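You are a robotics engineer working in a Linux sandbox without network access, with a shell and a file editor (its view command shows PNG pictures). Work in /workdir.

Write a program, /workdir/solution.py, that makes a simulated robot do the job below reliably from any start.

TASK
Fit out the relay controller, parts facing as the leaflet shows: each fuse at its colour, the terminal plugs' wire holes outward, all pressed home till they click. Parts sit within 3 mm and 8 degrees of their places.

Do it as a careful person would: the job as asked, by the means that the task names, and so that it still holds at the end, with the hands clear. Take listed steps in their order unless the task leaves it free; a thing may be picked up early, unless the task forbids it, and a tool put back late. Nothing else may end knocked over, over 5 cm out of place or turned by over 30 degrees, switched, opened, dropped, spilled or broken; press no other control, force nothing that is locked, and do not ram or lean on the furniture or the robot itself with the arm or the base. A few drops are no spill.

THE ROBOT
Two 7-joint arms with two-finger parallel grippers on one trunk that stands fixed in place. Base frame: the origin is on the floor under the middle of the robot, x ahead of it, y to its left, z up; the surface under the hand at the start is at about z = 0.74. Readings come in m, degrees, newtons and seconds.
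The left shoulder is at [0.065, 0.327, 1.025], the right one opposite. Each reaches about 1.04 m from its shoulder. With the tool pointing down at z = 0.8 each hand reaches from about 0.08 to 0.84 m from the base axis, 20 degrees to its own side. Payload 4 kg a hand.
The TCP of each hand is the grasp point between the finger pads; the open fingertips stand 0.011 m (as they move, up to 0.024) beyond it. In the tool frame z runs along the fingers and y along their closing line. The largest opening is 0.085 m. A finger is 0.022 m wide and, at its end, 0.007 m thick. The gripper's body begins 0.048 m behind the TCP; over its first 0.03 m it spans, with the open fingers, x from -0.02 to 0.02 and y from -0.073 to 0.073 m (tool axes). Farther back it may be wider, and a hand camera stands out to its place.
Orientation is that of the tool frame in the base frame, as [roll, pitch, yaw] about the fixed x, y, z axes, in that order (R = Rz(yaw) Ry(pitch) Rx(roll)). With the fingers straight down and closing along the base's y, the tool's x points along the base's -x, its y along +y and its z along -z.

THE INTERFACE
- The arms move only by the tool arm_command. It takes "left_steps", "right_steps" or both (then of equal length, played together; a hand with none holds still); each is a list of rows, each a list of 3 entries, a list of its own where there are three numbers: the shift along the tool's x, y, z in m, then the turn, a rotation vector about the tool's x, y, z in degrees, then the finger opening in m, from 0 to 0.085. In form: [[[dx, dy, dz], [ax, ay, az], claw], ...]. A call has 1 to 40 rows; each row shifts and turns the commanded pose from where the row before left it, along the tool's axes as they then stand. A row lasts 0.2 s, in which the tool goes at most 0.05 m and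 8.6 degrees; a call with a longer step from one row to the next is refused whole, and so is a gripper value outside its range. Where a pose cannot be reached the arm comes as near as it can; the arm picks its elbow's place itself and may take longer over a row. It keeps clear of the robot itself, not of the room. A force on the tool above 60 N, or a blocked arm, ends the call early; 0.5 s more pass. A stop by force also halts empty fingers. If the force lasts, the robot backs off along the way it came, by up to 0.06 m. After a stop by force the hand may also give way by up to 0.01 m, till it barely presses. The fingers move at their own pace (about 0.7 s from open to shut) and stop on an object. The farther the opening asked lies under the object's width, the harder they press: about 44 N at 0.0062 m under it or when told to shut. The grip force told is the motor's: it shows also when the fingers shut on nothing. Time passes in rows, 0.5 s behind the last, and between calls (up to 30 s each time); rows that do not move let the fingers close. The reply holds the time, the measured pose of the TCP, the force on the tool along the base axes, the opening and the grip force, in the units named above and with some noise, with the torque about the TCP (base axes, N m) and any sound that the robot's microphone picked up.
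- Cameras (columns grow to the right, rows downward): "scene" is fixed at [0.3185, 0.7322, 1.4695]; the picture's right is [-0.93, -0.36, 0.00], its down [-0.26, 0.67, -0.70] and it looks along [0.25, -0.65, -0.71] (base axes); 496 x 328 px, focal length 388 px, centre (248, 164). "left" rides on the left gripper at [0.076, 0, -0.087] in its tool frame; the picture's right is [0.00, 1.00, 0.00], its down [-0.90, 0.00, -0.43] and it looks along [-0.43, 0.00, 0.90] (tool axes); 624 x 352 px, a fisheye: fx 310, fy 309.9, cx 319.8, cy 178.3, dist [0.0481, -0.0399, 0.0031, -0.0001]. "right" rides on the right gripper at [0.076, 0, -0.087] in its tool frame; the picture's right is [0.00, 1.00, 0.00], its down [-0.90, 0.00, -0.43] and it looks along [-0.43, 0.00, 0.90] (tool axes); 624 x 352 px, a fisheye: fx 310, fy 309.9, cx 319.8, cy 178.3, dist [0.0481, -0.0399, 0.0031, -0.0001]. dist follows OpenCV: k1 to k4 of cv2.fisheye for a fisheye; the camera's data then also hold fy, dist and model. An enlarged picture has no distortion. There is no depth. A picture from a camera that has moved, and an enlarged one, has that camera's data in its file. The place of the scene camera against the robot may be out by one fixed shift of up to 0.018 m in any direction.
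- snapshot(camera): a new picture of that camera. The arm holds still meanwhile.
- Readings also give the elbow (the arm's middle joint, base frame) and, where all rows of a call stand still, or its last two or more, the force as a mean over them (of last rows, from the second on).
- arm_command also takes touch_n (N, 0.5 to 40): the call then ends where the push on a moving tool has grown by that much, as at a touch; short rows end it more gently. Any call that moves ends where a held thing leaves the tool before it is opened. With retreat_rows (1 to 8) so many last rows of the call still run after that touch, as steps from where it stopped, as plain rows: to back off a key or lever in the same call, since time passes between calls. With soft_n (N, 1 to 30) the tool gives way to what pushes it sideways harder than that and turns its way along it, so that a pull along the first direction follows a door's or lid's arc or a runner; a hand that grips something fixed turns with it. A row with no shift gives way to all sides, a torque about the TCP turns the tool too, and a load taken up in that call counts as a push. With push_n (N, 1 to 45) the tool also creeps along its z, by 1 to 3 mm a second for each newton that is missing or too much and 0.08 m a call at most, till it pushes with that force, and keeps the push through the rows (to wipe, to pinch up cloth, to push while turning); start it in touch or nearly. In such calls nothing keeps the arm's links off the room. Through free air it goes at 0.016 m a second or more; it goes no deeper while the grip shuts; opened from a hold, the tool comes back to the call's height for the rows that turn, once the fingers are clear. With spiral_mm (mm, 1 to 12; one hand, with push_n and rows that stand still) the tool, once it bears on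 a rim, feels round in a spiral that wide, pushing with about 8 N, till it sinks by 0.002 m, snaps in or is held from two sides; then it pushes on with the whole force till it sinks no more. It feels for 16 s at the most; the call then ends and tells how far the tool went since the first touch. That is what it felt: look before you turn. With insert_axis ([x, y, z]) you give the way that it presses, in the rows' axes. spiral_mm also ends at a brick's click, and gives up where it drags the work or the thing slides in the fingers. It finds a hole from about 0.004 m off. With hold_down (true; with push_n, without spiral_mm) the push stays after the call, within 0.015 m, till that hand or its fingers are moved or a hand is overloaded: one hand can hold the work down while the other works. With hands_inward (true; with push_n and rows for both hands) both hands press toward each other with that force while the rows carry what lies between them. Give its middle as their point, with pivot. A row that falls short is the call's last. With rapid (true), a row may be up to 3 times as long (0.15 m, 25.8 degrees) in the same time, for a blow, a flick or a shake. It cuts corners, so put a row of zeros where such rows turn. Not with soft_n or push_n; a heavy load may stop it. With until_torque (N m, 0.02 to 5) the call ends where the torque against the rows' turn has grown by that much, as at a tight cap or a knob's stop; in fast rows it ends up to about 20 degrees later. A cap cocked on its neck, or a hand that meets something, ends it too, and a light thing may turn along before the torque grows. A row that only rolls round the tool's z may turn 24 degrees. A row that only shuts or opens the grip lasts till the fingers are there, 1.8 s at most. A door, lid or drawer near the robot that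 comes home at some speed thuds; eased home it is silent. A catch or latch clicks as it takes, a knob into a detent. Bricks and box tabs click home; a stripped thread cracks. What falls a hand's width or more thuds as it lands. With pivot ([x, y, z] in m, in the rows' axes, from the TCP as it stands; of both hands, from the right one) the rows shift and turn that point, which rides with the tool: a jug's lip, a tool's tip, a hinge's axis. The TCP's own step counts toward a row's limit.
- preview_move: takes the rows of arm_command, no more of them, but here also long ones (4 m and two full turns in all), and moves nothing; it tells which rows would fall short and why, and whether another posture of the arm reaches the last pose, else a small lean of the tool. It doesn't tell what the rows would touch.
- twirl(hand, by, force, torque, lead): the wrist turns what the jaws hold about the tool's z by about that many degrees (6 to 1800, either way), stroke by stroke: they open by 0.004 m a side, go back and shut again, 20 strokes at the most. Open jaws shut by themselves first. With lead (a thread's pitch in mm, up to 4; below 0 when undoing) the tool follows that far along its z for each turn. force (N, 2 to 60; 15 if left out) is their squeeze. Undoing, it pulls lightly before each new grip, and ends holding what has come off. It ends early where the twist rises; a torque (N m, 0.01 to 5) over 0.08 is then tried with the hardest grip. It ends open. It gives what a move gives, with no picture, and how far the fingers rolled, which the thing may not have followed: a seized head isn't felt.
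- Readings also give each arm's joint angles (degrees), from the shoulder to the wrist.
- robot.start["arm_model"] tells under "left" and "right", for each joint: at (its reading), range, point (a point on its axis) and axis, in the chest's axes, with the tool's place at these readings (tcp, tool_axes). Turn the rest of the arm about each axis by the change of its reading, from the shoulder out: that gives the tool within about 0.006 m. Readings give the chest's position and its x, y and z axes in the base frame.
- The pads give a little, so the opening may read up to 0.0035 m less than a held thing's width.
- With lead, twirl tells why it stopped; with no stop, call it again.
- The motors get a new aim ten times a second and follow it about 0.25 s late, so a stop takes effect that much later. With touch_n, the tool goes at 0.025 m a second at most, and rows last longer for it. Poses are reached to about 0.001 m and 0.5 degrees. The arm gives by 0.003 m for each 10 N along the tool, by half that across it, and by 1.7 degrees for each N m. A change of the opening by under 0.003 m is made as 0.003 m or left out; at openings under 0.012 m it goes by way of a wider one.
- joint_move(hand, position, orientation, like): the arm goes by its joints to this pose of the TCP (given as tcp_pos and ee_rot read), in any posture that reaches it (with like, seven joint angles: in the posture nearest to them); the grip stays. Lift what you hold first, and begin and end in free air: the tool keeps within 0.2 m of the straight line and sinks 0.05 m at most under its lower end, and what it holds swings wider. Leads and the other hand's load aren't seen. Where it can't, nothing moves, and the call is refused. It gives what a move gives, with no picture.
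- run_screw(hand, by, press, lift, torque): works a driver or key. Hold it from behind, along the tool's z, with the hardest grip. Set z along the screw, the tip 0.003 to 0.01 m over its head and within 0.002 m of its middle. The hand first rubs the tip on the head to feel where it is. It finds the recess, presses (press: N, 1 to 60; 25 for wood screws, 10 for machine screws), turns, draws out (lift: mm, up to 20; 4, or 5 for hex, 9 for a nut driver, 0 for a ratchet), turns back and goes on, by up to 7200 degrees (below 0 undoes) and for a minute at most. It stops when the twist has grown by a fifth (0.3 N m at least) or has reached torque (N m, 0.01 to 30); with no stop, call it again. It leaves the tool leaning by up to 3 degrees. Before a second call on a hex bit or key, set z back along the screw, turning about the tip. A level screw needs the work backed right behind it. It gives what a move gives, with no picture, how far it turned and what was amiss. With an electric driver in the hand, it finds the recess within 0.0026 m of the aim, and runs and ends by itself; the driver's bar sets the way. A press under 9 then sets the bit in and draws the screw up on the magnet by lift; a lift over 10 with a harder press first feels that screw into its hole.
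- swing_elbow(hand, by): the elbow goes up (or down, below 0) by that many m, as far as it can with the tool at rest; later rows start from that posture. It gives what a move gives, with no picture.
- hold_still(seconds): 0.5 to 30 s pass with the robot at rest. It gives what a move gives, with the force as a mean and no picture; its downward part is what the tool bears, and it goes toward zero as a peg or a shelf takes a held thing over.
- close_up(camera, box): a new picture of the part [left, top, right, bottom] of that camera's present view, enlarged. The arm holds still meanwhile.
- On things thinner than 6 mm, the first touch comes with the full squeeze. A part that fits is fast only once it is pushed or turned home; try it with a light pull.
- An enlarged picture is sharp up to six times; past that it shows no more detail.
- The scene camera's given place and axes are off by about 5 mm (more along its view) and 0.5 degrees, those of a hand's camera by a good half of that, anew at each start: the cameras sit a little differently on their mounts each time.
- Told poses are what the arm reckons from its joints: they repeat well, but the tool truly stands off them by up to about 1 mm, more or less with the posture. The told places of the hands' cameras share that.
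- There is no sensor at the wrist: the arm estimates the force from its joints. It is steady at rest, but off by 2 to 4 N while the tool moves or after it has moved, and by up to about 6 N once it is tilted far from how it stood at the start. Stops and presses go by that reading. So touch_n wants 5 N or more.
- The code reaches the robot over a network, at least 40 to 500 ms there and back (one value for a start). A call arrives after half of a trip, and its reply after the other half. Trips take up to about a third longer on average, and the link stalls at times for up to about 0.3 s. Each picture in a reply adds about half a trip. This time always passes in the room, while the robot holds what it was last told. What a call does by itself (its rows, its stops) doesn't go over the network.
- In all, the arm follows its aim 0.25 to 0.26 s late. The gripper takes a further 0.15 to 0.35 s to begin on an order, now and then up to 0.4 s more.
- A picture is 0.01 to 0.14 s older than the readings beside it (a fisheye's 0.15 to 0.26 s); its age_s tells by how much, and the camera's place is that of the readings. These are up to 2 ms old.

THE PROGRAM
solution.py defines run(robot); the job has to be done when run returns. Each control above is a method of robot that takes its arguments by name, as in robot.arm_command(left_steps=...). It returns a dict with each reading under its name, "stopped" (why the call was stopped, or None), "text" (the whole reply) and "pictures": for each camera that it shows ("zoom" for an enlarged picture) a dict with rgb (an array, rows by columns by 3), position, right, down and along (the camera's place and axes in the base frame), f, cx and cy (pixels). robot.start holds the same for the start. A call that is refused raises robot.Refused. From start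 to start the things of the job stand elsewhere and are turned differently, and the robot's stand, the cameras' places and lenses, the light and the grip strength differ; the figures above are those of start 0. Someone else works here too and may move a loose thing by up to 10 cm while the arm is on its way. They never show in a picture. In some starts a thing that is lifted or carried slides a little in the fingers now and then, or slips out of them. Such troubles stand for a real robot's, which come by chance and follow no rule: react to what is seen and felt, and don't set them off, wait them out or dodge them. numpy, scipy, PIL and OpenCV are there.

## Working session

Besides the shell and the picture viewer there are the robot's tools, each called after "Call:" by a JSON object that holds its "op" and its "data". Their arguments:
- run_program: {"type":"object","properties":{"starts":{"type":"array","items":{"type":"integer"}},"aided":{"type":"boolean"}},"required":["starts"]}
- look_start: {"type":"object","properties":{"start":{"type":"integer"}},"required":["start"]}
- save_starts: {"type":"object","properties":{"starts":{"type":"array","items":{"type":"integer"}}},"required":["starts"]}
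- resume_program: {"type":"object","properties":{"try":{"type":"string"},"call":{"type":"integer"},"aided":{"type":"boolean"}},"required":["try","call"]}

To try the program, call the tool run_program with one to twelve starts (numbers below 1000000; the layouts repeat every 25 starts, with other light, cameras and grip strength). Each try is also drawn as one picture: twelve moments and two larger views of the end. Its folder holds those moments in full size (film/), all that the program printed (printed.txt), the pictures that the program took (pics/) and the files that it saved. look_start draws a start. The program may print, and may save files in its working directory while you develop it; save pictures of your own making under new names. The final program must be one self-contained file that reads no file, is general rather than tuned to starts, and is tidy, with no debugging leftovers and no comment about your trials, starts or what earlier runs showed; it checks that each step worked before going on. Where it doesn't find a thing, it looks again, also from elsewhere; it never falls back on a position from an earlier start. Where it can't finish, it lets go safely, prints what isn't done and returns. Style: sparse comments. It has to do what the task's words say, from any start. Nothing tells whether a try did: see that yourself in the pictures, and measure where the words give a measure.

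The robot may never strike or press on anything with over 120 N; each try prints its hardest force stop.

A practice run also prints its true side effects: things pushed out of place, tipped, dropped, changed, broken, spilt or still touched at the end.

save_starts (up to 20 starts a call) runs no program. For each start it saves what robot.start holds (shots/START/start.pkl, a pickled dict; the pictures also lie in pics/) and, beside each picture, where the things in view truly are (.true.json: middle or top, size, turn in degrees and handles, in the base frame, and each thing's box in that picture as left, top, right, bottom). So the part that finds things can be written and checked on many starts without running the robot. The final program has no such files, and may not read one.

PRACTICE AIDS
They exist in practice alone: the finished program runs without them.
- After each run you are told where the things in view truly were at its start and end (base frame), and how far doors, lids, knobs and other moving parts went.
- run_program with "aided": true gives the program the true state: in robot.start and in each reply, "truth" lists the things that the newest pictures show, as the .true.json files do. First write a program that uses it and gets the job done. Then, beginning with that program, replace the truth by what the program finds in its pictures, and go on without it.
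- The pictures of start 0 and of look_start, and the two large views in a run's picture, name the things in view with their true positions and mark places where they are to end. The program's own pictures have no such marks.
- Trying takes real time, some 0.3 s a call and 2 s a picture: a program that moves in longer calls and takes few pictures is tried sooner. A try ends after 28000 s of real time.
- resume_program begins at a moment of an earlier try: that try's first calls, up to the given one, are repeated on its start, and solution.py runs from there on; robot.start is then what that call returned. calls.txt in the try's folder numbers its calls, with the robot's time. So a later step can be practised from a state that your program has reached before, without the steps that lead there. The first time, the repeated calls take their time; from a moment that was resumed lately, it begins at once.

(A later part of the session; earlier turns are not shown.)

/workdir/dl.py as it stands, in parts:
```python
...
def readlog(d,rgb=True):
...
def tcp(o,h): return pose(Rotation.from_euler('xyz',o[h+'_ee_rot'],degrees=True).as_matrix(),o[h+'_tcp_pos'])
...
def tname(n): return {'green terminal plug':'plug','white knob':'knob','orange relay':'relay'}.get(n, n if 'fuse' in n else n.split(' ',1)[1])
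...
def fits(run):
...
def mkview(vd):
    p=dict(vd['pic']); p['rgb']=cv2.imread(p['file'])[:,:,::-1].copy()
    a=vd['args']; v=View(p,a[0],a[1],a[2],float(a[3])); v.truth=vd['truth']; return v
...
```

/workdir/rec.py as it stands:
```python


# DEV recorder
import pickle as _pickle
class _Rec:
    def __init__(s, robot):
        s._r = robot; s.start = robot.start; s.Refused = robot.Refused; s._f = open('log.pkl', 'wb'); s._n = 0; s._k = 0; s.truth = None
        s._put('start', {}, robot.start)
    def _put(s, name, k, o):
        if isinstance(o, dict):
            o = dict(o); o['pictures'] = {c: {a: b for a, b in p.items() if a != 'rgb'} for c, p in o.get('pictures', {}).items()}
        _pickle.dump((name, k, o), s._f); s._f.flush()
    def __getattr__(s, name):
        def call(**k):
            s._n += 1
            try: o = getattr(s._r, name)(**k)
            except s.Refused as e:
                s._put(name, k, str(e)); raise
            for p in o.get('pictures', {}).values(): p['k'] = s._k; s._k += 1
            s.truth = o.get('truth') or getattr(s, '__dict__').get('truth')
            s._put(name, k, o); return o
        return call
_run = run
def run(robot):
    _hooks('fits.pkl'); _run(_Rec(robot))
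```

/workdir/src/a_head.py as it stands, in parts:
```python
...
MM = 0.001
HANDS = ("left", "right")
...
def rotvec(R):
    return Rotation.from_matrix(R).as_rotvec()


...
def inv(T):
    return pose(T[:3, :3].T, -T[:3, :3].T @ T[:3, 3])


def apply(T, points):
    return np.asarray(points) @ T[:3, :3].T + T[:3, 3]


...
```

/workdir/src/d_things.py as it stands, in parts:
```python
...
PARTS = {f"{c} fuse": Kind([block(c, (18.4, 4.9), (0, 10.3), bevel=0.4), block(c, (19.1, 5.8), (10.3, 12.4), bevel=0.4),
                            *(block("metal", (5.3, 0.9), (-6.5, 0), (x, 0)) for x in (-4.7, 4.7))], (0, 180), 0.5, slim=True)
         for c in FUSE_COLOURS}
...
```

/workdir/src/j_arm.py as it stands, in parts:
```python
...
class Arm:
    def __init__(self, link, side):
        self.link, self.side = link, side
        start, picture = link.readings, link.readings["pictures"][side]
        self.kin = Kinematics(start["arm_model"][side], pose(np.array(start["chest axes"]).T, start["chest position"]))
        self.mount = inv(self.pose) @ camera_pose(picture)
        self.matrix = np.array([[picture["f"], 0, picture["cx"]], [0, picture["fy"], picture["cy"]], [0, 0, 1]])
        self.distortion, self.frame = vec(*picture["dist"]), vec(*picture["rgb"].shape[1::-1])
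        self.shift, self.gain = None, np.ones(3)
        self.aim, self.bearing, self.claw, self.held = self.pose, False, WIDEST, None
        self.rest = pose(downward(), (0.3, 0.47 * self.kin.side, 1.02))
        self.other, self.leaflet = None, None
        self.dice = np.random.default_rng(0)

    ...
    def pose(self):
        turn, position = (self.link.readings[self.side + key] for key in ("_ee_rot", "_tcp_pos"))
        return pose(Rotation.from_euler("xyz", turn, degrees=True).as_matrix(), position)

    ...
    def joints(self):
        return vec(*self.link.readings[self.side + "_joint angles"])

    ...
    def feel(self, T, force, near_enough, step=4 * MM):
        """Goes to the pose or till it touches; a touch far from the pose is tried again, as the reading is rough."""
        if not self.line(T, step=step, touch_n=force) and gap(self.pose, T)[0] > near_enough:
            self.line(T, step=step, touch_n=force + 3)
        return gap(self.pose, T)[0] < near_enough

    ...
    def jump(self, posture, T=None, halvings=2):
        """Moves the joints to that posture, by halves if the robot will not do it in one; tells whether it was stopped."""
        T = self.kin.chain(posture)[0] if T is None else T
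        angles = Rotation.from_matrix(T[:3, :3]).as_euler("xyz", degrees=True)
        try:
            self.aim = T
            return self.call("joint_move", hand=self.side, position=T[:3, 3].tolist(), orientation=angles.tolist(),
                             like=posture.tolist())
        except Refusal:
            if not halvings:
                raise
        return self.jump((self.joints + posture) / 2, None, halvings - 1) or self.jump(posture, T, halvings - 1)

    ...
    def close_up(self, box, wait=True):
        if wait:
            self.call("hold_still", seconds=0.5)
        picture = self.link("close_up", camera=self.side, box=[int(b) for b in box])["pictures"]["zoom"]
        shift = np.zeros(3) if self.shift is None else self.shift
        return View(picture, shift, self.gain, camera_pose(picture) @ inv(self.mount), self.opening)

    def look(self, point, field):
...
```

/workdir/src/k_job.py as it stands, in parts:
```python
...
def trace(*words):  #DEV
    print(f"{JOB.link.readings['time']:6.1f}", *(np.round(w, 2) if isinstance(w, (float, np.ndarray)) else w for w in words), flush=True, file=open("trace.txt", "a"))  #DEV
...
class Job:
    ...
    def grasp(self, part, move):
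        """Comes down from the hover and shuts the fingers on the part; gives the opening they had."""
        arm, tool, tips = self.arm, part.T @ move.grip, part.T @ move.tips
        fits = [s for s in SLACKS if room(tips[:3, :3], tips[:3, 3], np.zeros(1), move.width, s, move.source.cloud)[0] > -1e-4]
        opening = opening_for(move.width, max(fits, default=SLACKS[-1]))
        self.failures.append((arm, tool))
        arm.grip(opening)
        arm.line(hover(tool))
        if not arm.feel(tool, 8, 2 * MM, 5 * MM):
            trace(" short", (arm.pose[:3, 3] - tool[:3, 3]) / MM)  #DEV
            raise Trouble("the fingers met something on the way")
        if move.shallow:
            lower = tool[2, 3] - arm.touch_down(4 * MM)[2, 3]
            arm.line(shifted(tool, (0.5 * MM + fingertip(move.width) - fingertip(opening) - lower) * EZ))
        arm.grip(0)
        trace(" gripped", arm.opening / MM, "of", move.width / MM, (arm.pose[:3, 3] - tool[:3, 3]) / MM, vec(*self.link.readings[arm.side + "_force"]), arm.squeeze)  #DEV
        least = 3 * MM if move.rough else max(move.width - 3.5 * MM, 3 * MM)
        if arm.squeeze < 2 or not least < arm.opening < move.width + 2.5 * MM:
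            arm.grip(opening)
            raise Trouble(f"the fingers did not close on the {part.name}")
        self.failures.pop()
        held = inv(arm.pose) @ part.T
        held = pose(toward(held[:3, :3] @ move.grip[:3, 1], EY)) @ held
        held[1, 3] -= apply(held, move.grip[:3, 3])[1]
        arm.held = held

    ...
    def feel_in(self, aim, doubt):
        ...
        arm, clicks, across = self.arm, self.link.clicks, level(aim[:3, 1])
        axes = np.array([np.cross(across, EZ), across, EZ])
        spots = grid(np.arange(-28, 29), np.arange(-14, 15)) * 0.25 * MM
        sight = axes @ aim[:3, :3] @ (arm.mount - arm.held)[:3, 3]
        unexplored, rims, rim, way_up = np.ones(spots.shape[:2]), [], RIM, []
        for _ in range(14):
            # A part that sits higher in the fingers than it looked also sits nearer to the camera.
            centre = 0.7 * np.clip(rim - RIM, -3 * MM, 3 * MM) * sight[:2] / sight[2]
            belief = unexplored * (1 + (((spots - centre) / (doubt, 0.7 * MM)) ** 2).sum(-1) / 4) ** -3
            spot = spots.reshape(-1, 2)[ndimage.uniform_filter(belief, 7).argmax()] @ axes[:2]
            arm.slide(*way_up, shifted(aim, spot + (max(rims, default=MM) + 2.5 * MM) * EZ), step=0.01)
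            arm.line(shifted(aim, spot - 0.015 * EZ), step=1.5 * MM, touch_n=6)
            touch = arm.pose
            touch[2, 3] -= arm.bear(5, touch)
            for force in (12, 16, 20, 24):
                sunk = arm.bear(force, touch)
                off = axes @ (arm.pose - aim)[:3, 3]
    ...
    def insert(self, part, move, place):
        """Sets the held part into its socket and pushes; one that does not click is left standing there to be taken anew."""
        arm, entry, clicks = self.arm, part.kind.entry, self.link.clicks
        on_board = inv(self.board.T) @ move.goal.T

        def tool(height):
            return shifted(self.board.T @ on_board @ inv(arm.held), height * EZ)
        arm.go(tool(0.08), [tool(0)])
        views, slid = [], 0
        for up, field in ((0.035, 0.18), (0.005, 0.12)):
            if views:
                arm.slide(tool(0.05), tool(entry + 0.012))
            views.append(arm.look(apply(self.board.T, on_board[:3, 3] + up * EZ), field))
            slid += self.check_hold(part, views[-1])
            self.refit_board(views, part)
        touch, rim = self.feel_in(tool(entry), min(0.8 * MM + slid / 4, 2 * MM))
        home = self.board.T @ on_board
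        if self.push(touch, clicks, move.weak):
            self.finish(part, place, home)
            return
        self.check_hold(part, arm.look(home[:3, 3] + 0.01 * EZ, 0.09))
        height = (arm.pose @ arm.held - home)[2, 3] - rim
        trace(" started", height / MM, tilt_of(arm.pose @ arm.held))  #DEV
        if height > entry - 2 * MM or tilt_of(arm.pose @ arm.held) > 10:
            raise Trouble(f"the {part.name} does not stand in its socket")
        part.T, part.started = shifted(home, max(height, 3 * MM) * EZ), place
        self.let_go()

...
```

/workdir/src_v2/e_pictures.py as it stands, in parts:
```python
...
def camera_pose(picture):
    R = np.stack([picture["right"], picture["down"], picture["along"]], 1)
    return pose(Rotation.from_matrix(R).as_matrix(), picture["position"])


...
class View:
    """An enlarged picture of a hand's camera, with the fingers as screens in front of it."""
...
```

```bash
cd /workdir && python3 - <<'E'
exec(open('/workdir/dl.py').read())
F=fits('041_start1'); L=readlog('runs/041_start1',False)
for f in F:
    if f['what']=='held' and f['t']<1300:
        v=mkview(f['view']); k=PARTS[f['name']]
        o=min([o for n,_,o in L if isinstance(o,dict) and 'left_tcp_pos' in o],key=lambda o:abs(o['time']-f['t']))
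        s=min(HANDS,key=lambda s:np.linalg.norm(tcp(o,s)[:3,3]-v.tool[:3,3])); D=inv(tcp(o,s))@v.tool
        print(f['t'],s,f['name'],D[:3,3]*1000,np.degrees(rotvec(D[:3,:3])),'held mid',apply(f['new'],k.shape.middle)*1000, 'shift',f['view']['args'][0]*1000)
E
grep -n -A22 "^def fit_held" src/h_parts.py | cut -d- -f2-
```

```text
138.5 right red fuse [-0.53 -0.31  0.19] [-0.08  0.1   0.07] held mid [-8.75 -0.   26.66] shift [-0.82 -4.22 -3.24]
142.8 right red fuse [-0.33 -0.11  0.36] [-0.07  0.07  0.07] held mid [-8.68 -0.1  26.73] shift [-0.82 -4.22 -3.24]
215.1 right blue fuse [-0.68 -0.02 -0.06] [-0.09  0.09 -0.  ] held mid [-8.63 -0.   26.55] shift [-0.82 -4.22 -3.24]
364.4 right blue fuse [-0.01  0.52 -0.23] [-0.03  0.02  0.02] held mid [-10.75   0.13  23.22] shift [-0.82 -4.22 -3.24]
432.1 left blue fuse [-0.7  -1.35  0.22] [-0.01 -0.1  -0.02] held mid [-8.81 -0.14 27.41] shift [ 0.42 -3.1  -2.7 ]
436.3 left blue fuse [-0.89 -1.69 -0.02] [ 0.   -0.1  -0.01] held mid [-9.39 -0.13 27.94] shift [ 0.42 -3.1  -2.7 ]
604.9 left blue fuse [-0.96 -1.6  -0.07] [ 0.02 -0.05 -0.02] held mid [-8.38 -0.05 25.59] shift [ 0.42 -3.1  -2.7 ]
609.2 left blue fuse [-0.49 -1.55 -0.17] [ 0.01 -0.07 -0.04] held mid [-8.81 -0.07 26.05] shift [ 0.42 -3.1  -2.7 ]
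818.5 right yellow fuse [-0.3   0.83 -0.25] [-0.02 -0.06  0.07] held mid [-9.5   0.03 24.75] shift [-0.82 -4.22 -3.24]
822.9 right yellow fuse [-0.23  0.73 -0.06] [ 0.   -0.06  0.04] held mid [-9.56 -0.02 24.76] shift [-0.82 -4.22 -3.24]
1042.2 right green fuse [-0.52  0.14 -0.06] [-0.02  0.05  0.04] held mid [-8.64  0.11 27.39] shift [-0.82 -4.22 -3.24]
1046.5 right green fuse [-0.4  -0.05  0.13] [-0.02  0.06  0.04] held mid [-8.58  0.05 27.38] shift [-0.82 -4.22 -3.24]
1093.6 right plug [ 0.08  0.06 -0.05] [-0.02  0.02 -0.01] held mid [ 1.12 -0.11 26.85] shift [-0.82 -4.22 -3.24]
1098.2 right plug [-0.08 -0.3  -0.11] [-0.04  0.04 -0.01] held mid [ 1.09 -0.16 26.8 ] shift [-0.82 -4.22 -3.24]
1145.7 right plug [-0.17 -0.1  -0.16] [-0.08  0.06  0.01] held mid [ 1.05  0.07 26.7 ] shift [-0.82 -4.22 -3.24]
1150.1 right plug [-0.07 -0.07 -0.16] [-0.08  0.06 -0.  ] held mid [ 1.64  0.06 25.8 ] shift [-0.82 -4.22 -3.24]
1212.7 right plug [-0.04  0.5  -0.37] [0.01 0.02 0.05] held mid [-6.24  0.08 26.72] shift [-0.82 -4.22 -3.24]
1217.0 right plug [-0.53  0.4  -0.21] [0.01 0.01 0.04] held mid [-6.25  0.13 26.79] shift [-0.82 -4.22 -3.24]
1279.9 right plug [1.24 0.03 0.1 ] [0.05 0.07 0.07] held mid [-0.78  0.03 25.83] shift [-0.82 -4.22 -3.24]
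194:def fit_held(kind, held, sight):
    """Score and pose in the tool's frame of a part between the pads, where it can only have slid and swung."""
    tool = sight.view.tool
    T, axis, anchor = tool @ held, held[1, :3], apply(inv(held), fingertip(0.02) * EZ)

    def tried(P, reaches, slide, swing):
        def misfits(Q):
            slid = (apply(Q, anchor) - apply(T, anchor)) @ tool[:3, :3]
            tipped = (Q[:3, :3] @ axis) @ tool[:3, [0, 2]]
            return np.r_[slid / vec(slide, 0.1, slide) / MM, tipped / 0.002, rotvec(Q[:3, :3].T @ T[:3, :3]) / swing]
        P = refine(kind.shape, P, [sight.view], lambda _: misfits, reaches)
        distance, turn = kind.apart(P, T)
        edges = Edges(kind.shape, P, sight.view, 0.8 * MM)
        score = (1.5 * edges.match() + 0.5 * max(sight.colour_fit(kind, P, []), 0)) * min(1, (edges.share + 0.01) / share)
        return score - 16 * distance - 0.008 * turn - 0.16 * (swing > 0.01), P
    share = Edges(kind.shape, T, sight.view, MM).share + 0.01
    best = tried(T, (2, 1.2, 0.8, 0.5), 0.12, 0.001)
    first = best  #DEV
    if best[0] < 1.3 or kind.apart(best[1], T)[0] > MM:
        pivot = pose(tool[:3, :3], apply(T, anchor))
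        starts = (pivot @ pose(rot(EY, swing), MM * vec(x, 0, z)) @ inv(pivot) @ T
                  for swing in (-16, 0, 16) for x in (-4, 0, 4) for z in (-3, 0, 3, 6))
        other = max((tried(P, (2.5, 1.5), 0.5, 1) for P in starts), key=lambda t: t[0])[1]
```

```bash
cd /workdir && python3 - <<'E'
exec(open('/workdir/dl.py').read())
A=[];Bb=[];DD=[]
for run in ('041_start1','041_start3','041_start6','041_start0'):
  F=fits(run); L=readlog('runs/'+run,False); L=[o for n,_,o in L if isinstance(o,dict) and 'left_tcp_pos' in o]; ts=np.array([o['time'] for o in L])
  A=[];Bb=[];DD=[]
  for f in F:
    if f['what'] in('held','locate'):
        vd=f.get('view') or f['views'][0]; tool=vd['args'][2]; k=PARTS[f['name']]
        o=L[np.abs(ts-f['t']).argmin()]
        s=min(HANDS,key=lambda s:np.linalg.norm(tcp(o,s)[:3,3]-tool[:3,3])); d=tool[:3,3]-tcp(o,s)[:3,3]
        c=apply(tool@f['new'] if f['what']=='held' else f['new'],k.shape.middle)
        tr=[t for t in vd['truth'] if tname(t['name'])==f['name']]
        if not tr: continue
        e=min((c-t['centre'] for t in tr),key=np.linalg.norm)
        if np.linalg.norm(e)<0.005: A.append(e*1000); Bb.append((e-d)*1000); DD.append(d*1000)
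  print(run,len(A),'cam rms',np.sqrt(np.mean(np.square(A),0)),'tcp rms',np.sqrt(np.mean(np.square(Bb),0)),'d rms',np.sqrt(np.mean(np.square(DD),0)),'max',np.abs(DD).max(0))
L=readlog('runs/041_start1',False)
n,k,o=[x for x in L if x[0]=='close_up'][10]; print({a:b for a,b in o.items() if a!='truth'})
E
grep -n -A22 "^class View" src/e_pictures.py | cut -d- -f2-; grep -n -A4 "^def camera_pose" src/*.py
```

```text
041_start1 100 cam rms [1.05 1.17 0.56] tcp rms [0.83 0.8  0.63] d rms [0.47 0.71 0.4 ] max [1.21 1.69 1.13]
041_start3 88 cam rms [0.94 0.83 0.7 ] tcp rms [0.57 0.59 0.75] d rms [0.71 0.48 0.39] max [1.9  1.46 0.81]
041_start6 102 cam rms [1.36 0.86 0.72] tcp rms [0.76 0.7  0.72] d rms [0.85 0.51 0.3 ] max [1.51 1.07 1.27]
041_start0 85 cam rms [0.81 1.22 0.73] tcp rms [0.75 0.55 0.74] d rms [0.56 0.92 0.22] max [0.98 1.9  0.66]
{'stopped': None, 'text': '2.10 times; it has an f, cx and cy of its own', '2.10 times; it has an f, cx and cy of its own': '', 'pictures': {'zoom': {'position': array([ 0.28, -0.44,  1.09]), 'right': array([ 0.,  1., -0.]), 'down': array([ 0.9 , -0.  ,  0.43]), 'along': array([ 0.43, -0.  , -0.9 ]), 'f': 650.2, 'cx': 553.2, 'cy': 496.0, 'age_s': 0.19, 'k': 10, 'file': 'runs/041_start1/pics/034_zoom.png'}}}
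42:class View:
    """An enlarged picture of a hand's camera, with the fingers as screens in front of it."""

    def __init__(self, picture, shift, gain, tool, opening):
        self.f, self.centre = picture["f"], vec(picture["cx"], picture["cy"]) - 0.5
        self.size = vec(*picture["rgb"].shape[1::-1])
        self.T = camera_pose(picture) @ pose(p=shift)
        self.rgb = cv2.GaussianBlur(picture["rgb"], (0, 0), 0.7)
        self.gain, self.tool, self.opening = gain, tool, opening
        self.screens = [(tool, finger_boxes(opening))]

    @property
    def eye(self):
        return self.T[:3, 3]

    def project(self, points):
        p = apply(inv(self.T), points)
        return self.centre + self.f * p[..., :2] / np.maximum(p[..., 2:], 0.01)

    def shows(self, uv, border=3):
        return ((uv >= border) & (uv <= self.size - 1 - border)).all(-1)

    def on_level(self, uv, z):
src/e_pictures.py:13:def camera_pose(picture):
src/e_pictures.py-14-    R = np.stack([picture["right"], picture["down"], picture["along"]], 1)
src/e_pictures.py-15-    return pose(Rotation.from_matrix(R).as_matrix(), picture["position"])
src/e_pictures.py-16-
src/e_pictures.py-17-
```

```bash
cd /workdir && python3 - <<'E'
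s=open('src/j_arm.py').read()
a="""        return View(picture, shift, self.gain, camera_pose(picture) @ inv(self.mount), self.opening)
"""
b="""        # The camera's told place strays a little from the tool's, by which the moves are made.
        tool = pose(camera_pose(picture)[:3, :3] @ self.mount[:3, :3].T, self.pose[:3, 3])
        return View({**picture, "position": apply(tool, self.mount[:3, 3])}, shift, self.gain, tool, self.opening)
"""
assert a in s; open('src/j_arm.py','w').write(s.replace(a,b))
s=open('src/k_job.py').read()
s=s.replace("if not arm.feel(tool, 8, 2 * MM, 5 * MM):\n            trace(\" short\"","if not arm.feel(tool, 8, 3 * MM, 5 * MM):\n            trace(\" short\"")
s=s.replace("(doubt, 0.7 * MM)","(doubt, 0.8 * MM)").replace("min(0.8 * MM + slid / 4, 2 * MM)","min(0.8 * MM + slid / 6, 2 * MM)")
open('src/k_job.py','w').write(s)
s=open('src/h_parts.py').read()
s=s.replace("for z in (-3, 0, 3, 6))","for z in (-3, 0, 3, 6, 10))")
open('src/h_parts.py','w').write(s)
exec(open('/workdir/dl.py').read())
np.set_printoptions(precision=0,suppress=True)
for run in ('041_start3','041_start6'):
  L=readlog('runs/'+run,False); last=None; show=0
  for n,k,o in L:
    if n=='joint_move':
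        q=np.array(last[k['hand']+'_joint angles']); g=np.array(k['like'])
        ref=isinstance(o,str)
        if ref or show:
            print(int(last['time']),k['hand'][0],'REF' if ref else 'ok ',q,g-q,np.array(last[k['hand']+'_tcp_pos'])*100,np.array(k['position'])*100,'' if ref else np.abs(np.array(o[k['hand']+'_joint angles'])-g).max().round())
        show=ref
    if isinstance(o,dict) and 'time' in o: last=o
  print([ (j['range']) for j in L[0][2]['arm_model']['right']['joints']] if 'joints' in L[0][2]['arm_model']['right'] else '')
E
```

```text
247 l REF [  23.   44.  -24.  108.   92.   56. -137.] [  8.  -2.  -7.   1.  -2.  -7. 192.] [61. 15. 86.] [53. -0. 86.] 
247 l ok  [  23.   44.  -24.  108.   92.   56. -137.] [ 4. -1. -4.  0. -1. -3. 96.] [61. 15. 86.] [57.  7. 86.] 0.0
391 r REF [  96.   30.   75.  101.   26.   76. -129.] [ 15.  29. -51.  -8.  32. -17. -11.] [ 41. -28. 111.] [28. 18. 87.] 
391 r REF [  96.   30.   75.  101.   26.   76. -129.] [  8.  14. -26.  -4.  16.  -8.  -5.] [ 41. -28. 111.] [ 43.  -4. 105.] 
391 r ok  [  96.   30.   75.  101.   26.   76. -129.] [  4.   7. -13.  -2.   8.  -4.  -3.] [ 41. -28. 111.] [ 44. -17. 109.] 0.0
392 r REF [  99.   37.   62.   99.   34.   72. -132.] [  4.   7. -13.  -2.   8.  -4.  -3.] [ 44. -17. 109.] [ 43.  -4. 105.] 
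392 r ok  [  99.   37.   62.   99.   34.   72. -132.] [-26. -16.  70.   9. -49.  15.  14.] [ 44. -17. 109.] [ 27. -45. 109.] 4.0
396 r REF [  70.   23.  132.  108.  -17.   89. -116.] [  44.   25. -107.   -9.   75.  -26.  -21.] [ 27. -45. 109.] [27. 15. 94.] 
396 r ok  [  70.   23.  132.  108.  -17.   89. -116.] [ 22.  12. -54.  -4.  37. -13. -10.] [ 27. -45. 109.] [ 40. -30. 109.] 1.0
399 r REF [  92.   36.   78.  103.   20.   76. -126.] [ 22.  12. -54.  -5.  38. -13. -11.] [ 40. -30. 109.] [27. 15. 94.] 
399 r REF [  92.   36.   78.  103.   20.   76. -126.] [ 11.   6. -27.  -2.  19.  -6.  -5.] [ 40. -30. 109.] [ 42.  -8. 105.] 
399 r ok  [  92.   36.   78.  103.   20.   76. -126.] [-19. -14.  54.   4. -36.  12.   8.] [ 40. -30. 109.] [ 27. -45. 109.] 4.0
408 r REF [ 101.   36.   57.  100.   36.   72. -130.] [ 13.  12. -33.  -2.  21.  -9.  -6.] [ 43. -14. 108.] [27. 15. 94.] 
408 r REF [ 101.   36.   57.  100.   36.   72. -130.] [  7.   6. -17.  -1.  11.  -5.  -3.] [ 43. -14. 108.] [ 39.   2. 103.] 
408 r REF [ 101.   36.   57.  100.   36.   72. -130.] [ 3.  3. -8. -0.  5. -2. -2.] [ 43. -14. 108.] [ 42.  -6. 106.] 
408 r ok  [ 101.   36.   57.  100.   36.   72. -130.] [ 11. -16.  26.  -2.  -4.  18.  -0.] [ 43. -14. 108.] [ 37. -29. 118.] 0.0
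410 r REF [ 113.   20.   84.   98.   33.   90. -130.] [ -2.  38. -60.  -6.  25. -31. -10.] [ 36. -29. 118.] [28. 18. 87.] 
410 r REF [ 113.   20.   84.   98.   33.   90. -130.] [ -1.  19. -30.  -3.  13. -15.  -5.] [ 36. -29. 118.] [ 40.  -3. 112.] 
410 r ok  [ 113.   20.   84.   98.   33.   90. -130.] [ -0.  10. -15.  -1.   6.  -8.  -2.] [ 36. -29. 118.] [ 40. -17. 117.] 0.0
412 r REF [ 112.   29.   69.   97.   39.   83. -133.] [ -0.  10. -15.  -1.   6.  -8.  -2.] [ 40. -17. 117.] [ 40.  -3. 112.] 
412 r ok  [ 112.   29.   69.   97.   39.   83. -133.] [-45. -15.  46.  18. -53. -12.   6.] [ 40. -17. 117.] [ 30. -47. 102.] 4.0
463 r REF [ 73.  43. -12.  94.  58.  58.  54.] [ -43.   -0.  -18.   27.   53.   -0. -201.] [33. 14. 86.] [53. -4. 86.] 
463 r ok  [ 73.  43. -12.  94.  58.  58.  54.] [ -22.   -0.   -9.   13.   27.   -0. -100.] [33. 14. 86.] [46.  4. 86.] 1.0

1510 r REF [  62.   17.  114.  115.  -16.   73. -123.] [  20.   50. -114.  -51.   77.   20.  -14.] [ 30. -47. 102.] [39. 14. 87.] 
1510 r ok  [  62.   17.  114.  115.  -16.   73. -123.] [ 10.  25. -57. -26.  38.  10.  -7.] [ 30. -47. 102.] [ 46. -27. 105.] 0.0
1513 r REF [  72.   43.   57.   90.   22.   83. -129.] [ 10.  25. -57. -25.  39.  10.  -7.] [ 46. -27. 105.] [39. 14. 87.] 
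1513 r ok  [  72.   43.   57.   90.   22.   83. -129.] [  5.  13. -29. -13.  19.   5.  -4.] [ 46. -27. 105.] [48. -6. 98.] 1.0
1515 r REF [  78.   55.   29.   77.   40.   87. -132.] [  5.  12. -29. -12.  20.   5.  -4.] [48. -6. 98.] [39. 14. 87.] 
1515 r ok  [  78.   55.   29.   77.   40.   87. -132.] [  0. -21.  31.  12. -14.   3.   6.] [48. -6. 98.] [ 43. -28. 112.] 0.0
1518 r REF [  78.   35.   60.   88.   26.   90. -126.] [  5.  33. -60. -24.  34.   2. -10.] [ 43. -28. 112.] [39. 14. 87.] 
1518 r ok  [  78.   35.   60.   88.   26.   90. -126.] [  2.  17. -30. -12.  17.   1.  -5.] [ 43. -28. 112.] [ 47.  -5. 104.] 1.0
1520 r REF [  81.   51.   31.   76.   43.   91. -131.] [  2.  16. -31. -12.  17.   1.  -5.] [ 47.  -5. 104.] [39. 14. 87.] 
1520 r ok  [  81.   51.   31.   76.   43.   91. -131.] [  1.   8. -15.  -6.   9.   1.  -3.] [ 47.  -5. 104.] [45.  5. 96.] 1.0
1521 r REF [  82.   60.   17.   70.   51.   91. -133.] [  0.   8. -17.  -6.   9.   1.  -3.] [45.  6. 96.] [39. 14. 87.] 
1521 r ok  [  82.   60.   17.   70.   51.   91. -133.] [ -8. -38. 116.  38. -67.  -4.  15.] [45.  6. 96.] [ 27. -45. 109.] 4.0
1527 r REF [  70.   23.  132.  108.  -17.   88. -115.] [  13.   35. -133.  -35.   77.    6.  -20.] [ 27. -45. 109.] [37. 12. 94.] 
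1527 r ok  [  70.   23.  132.  108.  -17.   88. -115.] [  7.  17. -66. -18.  38.   3. -10.] [ 27. -45. 109.] [ 41. -29. 110.] 0.0
1531 r REF [  77.   41.   66.   90.   21.   91. -125.] [  6.  17. -67. -18.  39.   3. -10.] [ 41. -29. 110.] [37. 12. 94.] 
1531 r ok  [  77.   41.   66.   90.   21.   91. -125.] [  3.   9. -33.  -9.  19.   2.  -5.] [ 41. -29. 110.] [ 45. -10. 104.] 1.0
1533 r REF [  81.   50.   34.   81.   40.   93. -130.] [  3.   8. -34.  -9.  20.   2.  -6.] [ 45. -10. 104.] [37. 12. 94.] 
1533 r ok  [  81.   50.   34.   81.   40.   93. -130.] [ -7. -28.  99.  27. -56.  -5.  12.] [ 45. -10. 104.] [ 27. -45. 109.] 4.0
1544 r REF [  80.   43.   40.   83.   37.   91. -128.] [  4.  15. -41. -11.  22.   4.  -7.] [ 46. -15. 108.] [37. 12. 94.] 
1544 r ok  [  80.   43.   40.   83.   37.   91. -128.] [  2.   8. -20.  -5.  11.   2.  -4.] [ 46. -15. 108.] [ 44.  -1. 102.] 1.0
1546 r REF [  82.   51.   21.   77.   48.   92. -132.] [  1.   7. -21.  -5.  12.   2.  -4.] [ 44.  -1. 102.] [37. 12. 94.] 
1546 r ok  [  82.   51.   21.   77.   48.   92. -132.] [  1.   4. -11.  -3.   6.   1.  -2.] [ 44.  -1. 102.] [41.  6. 98.] 1.0
1547 r REF [  84.   54.   11.   74.   53.   93. -133.] [  0.   3. -12.  -2.   7.   1.  -3.] [41.  6. 98.] [37. 12. 94.] 
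1547 r ok  [  84.   54.   11.   74.   53.   93. -133.] [-21. -16. -13.  -4. -22.  -0. 132.] [41.  6. 98.] [ 40.   2. 100.] 1.0
```

```bash
cd /workdir && cat src/b_kin.py
```

```text
# ---------------------------------------------------------------- arm kinematics

class Kinematics:
    def __init__(self, model, chest):
        self.limits = np.array(model["range"], float)
        self.axes = np.array([unit(np.array(a)) for a in model["axis"]]) @ chest[:3, :3].T
        self.points = apply(chest, model["point"])
        self.tool = chest @ pose(np.array(model["tool_axes"]).T, model["tcp"])
        self.tool, self.points, self.axes = self.chain(-np.array(model["at"]))
        self.tool[:3, :3] = Rotation.from_matrix(self.tool[:3, :3]).as_matrix()
        self.signs = np.sign(self.axes.sum(1))
        z = self.points[:, 2]
        self.shoulder = vec(*self.points[0, :2], z[1])
        self.upper, self.fore, self.hand = z[3] - z[1], z[5] - z[3], self.tool[2, 3] - z[5]
        self.side = np.sign(self.shoulder[1])

    def chain(self, q):
        """Tool pose, joint places and joint axes, for one posture or many."""
        R, t = np.eye(3), np.zeros(3)
        points, axes = np.empty((2, *q.shape, 3))
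        for i in range(7):
            points[..., i, :], axes[..., i, :] = R @ self.points[i] + t, R @ self.axes[i]
            R = R @ rot(self.axes[i], q[..., i])
            t = points[..., i, :] - R @ self.points[i]
        T = np.zeros((*q.shape[:-1], 4, 4))
        T[..., :3, :3], T[..., :3, 3], T[..., 3, 3] = R, t, 1
        return T @ self.tool, points, axes

    def jacobian(self, q):
        T, points, axes = self.chain(q)
        return T, np.concatenate([np.cross(axes, T[..., None, :3, 3] - points), 0.3 * axes], -1).swapaxes(-1, -2)

    def refine(self, T, q):
        q = np.array(q, float)
        for _ in range(14):
            now, J = self.jacobian(q)
            error = np.r_[T[:3, 3] - now[:3, 3], 0.3 * rotvec(T[:3, :3] @ now[:3, :3].T)]
            if np.abs(error).max() < 5e-5:
                return q
            step = np.degrees(J.T @ np.linalg.solve(J @ J.T + 1e-5 * np.eye(6), error))
            q += step * min(1.0, 20 / np.abs(step).max())
        return None

    def strain(self, q):
        """Cost of standing near a joint's end or near a singular posture."""
        q = np.atleast_2d(q)
        room = np.minimum(q - self.limits[:, 0], self.limits[:, 1] - q)
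        cost = (np.maximum(0, 1 - room / vec(30, 20, 30, 22, 30, 18, 25)) ** 2).sum(1) * 6
        cost += 3 * np.maximum(0, 1 - np.abs(q[:, 5]) / 25) ** 2 + 2 * np.maximum(0, 1 - np.abs(q[:, 1]) / 18) ** 2
        return np.where(room.min(1) < 4, np.inf, cost)

    def rough(self, T):
        """Elbow-up postures of an arm without link offsets, with their costs."""
        reach = T[:3, 3] - self.hand * T[:3, 2] - self.shoulder
        d = np.linalg.norm(reach)
        if not 0.2 < d < self.upper + self.fore - 0.003:
            return np.zeros((0, 7)), np.zeros(0)
        ahead = reach / d
        up = unit(EZ - ahead * ahead[2])
        swivel = np.radians(np.arange(-30, 71, 10.0))
        along = (self.upper ** 2 - self.fore ** 2 + d * d) / (2 * d)
        out = np.outer(np.cos(swivel), up) + np.outer(np.sin(swivel), self.side * np.cross(up, ahead))
        elbow = along * ahead + np.sqrt(max(self.upper ** 2 - along ** 2, 0)) * out

        def aim(v):
            a = np.stack([np.arctan2(v[:, 1], v[:, 0]), np.arctan2(np.hypot(v[:, 0], v[:, 1]), v[:, 2])], 1)
            return a, Rotation.from_euler("ZY", a).as_matrix()
        a12, R2 = aim(elbow)
        a34, R4 = aim(np.einsum("nji,nj->ni", R2, reach - elbow))
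        M = np.transpose(R2 @ R4, (0, 2, 1)) @ T[:3, :3] @ self.tool[:3, :3].T
        a56, R6 = aim(M[:, :, 2])
        M = np.transpose(R6, (0, 2, 1)) @ M
        q = np.degrees(np.hstack([a12, a34, a56, np.arctan2(M[:, 1, :1], M[:, 0, :1])]))
        flipped = q * vec(1, 1, 1, 1, 1, -1, 1) + vec(0, 0, 0, 0, 180, 0, 180)
        q = wrap(np.vstack([q, flipped]) * self.signs)
        low = np.maximum(0, 0.10 - elbow[:, 2]) * 30
        cost = self.strain(q) + np.tile(((np.degrees(swivel) - 15) / 35) ** 2 + low, 2) + (q[:, 4] / 130) ** 2
        return q, cost

    def cost(self, T):
        costs = self.rough(T)[1]
        return float(costs.min()) if len(costs) else np.inf

    def solve(self, T, near=None, then=()):
        """A comfortable posture at T from which the poses in 'then' can be followed."""
        q, cost = self.rough(T)
        if near is not None and len(q):
            cost = cost + (np.abs(q - near) / 200).sum(1) + 1.5 * (q[:, 5] * near[5] < 0)
        best = (np.inf, None)
        for i in np.argsort(cost)[:6]:
            if cost[i] > best[0] or not np.isfinite(cost[i]):
                break
            exact = last = self.refine(T, q[i])
            total, before = cost[i], T
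            for goal in (T, *then):
                steps = 1 + int(max(np.array(gap(before, goal)) / (0.08, 25)))
                for k in range(steps):
                    last = None if last is None else self.refine(blend(before, goal, (k + 1) / steps), last)
                total += np.inf if last is None else 0.5 * self.strain(last)[0]
                before = goal
            if total < best[0]:
                best = (total, exact)
        return best[1]
```

```bash
cd /workdir && ls && wc -l src/*.py && cat mk.sh sm.sh
```

```text
__pycache__
a.txt
ab.sh
b.txt
board_fit.pkl
board_fit2.pkl
board_fit3.pkl
board_fit4.pkl
body.py
calib.pkl
cat.py
colours.pkl
dev2.py
devlib.py
dl.py
fin.py
fit_board.py
fit_board2.py
fit_board3.py
fit_board4.py
fit_fing.py
fit_parts.py
fit_racks.py
fitm.py
found_a.pkl
found_b.pkl
furn_a.pkl
furn_b.pkl
gs.py
hooks.py
hs.py
lg.py
lst.py
mk.sh
mont.py
old_vision.py
ortho.py
parts_fit.pkl
pics
pk.py
rec.py
replay.py
runs
sh.py
shots
sm.sh
solution.py
src
src_v1
src_v2
st0.pkl
st0.py
start0
t1.py
t10.py
t11.py
t12.py
t13.py
t14.py
t15.py
t16.py
t17.py
t18.py
t2.py
t20.py
t21.py
t22.py
t23.py
t24.py
t25.py
t26.py
t27.py
t28.py
t29.py
t3.py
t30.py
t31.py
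t32.py
t33.py
t4.py
t5.py
t6.py
t7.py
t8.py
t9.py
t_kin.py
t_kin2.py
t_orth.py
tr.sh
v
x1.py
x10.py
x11.py
x2.py
x3.py
x4.py
x5.py
x6.py
x7.py
x8.py
x9.py
xb.py
xj.sh
xm.sh
xr.py
   114 src/a_head.py
   105 src/b_kin.py
   145 src/c_shapes.py
   125 src/d_things.py
   151 src/e_pictures.py
    43 src/f_hand.py
   121 src/g_find.py
   283 src/h_parts.py
   258 src/i_plan.py
   268 src/j_arm.py
   560 src/k_job.py
  2173 total
cd /workdir && cat src/*.py hooks.py rec.py > solution.py && python3 -m py_compile solution.py && wc -l solution.py
# sm.sh run... : short summary
for r in "$@"; do d=$(ls -d runs/${r}*); for e in $d; do echo "== $e $(tail -1 $e/printed.txt | cut -c1-100) HOME $(grep -c HOME $e/trace.txt) moves $(grep -c -- '->' $e/trace.txt) pecks $(grep -c 'peck 12' $e/trace.txt) end $(tail -1 $e/trace.txt | cut -c1-7)"; grep -E "TROUBLE|NO WAY|REFUSED|SURVEY|other plan|gone|started|shove|Traceback" $e/trace.txt | grep -v "SURVEY 6 16 missing \[\]" | cut -c1-100; done; done
```

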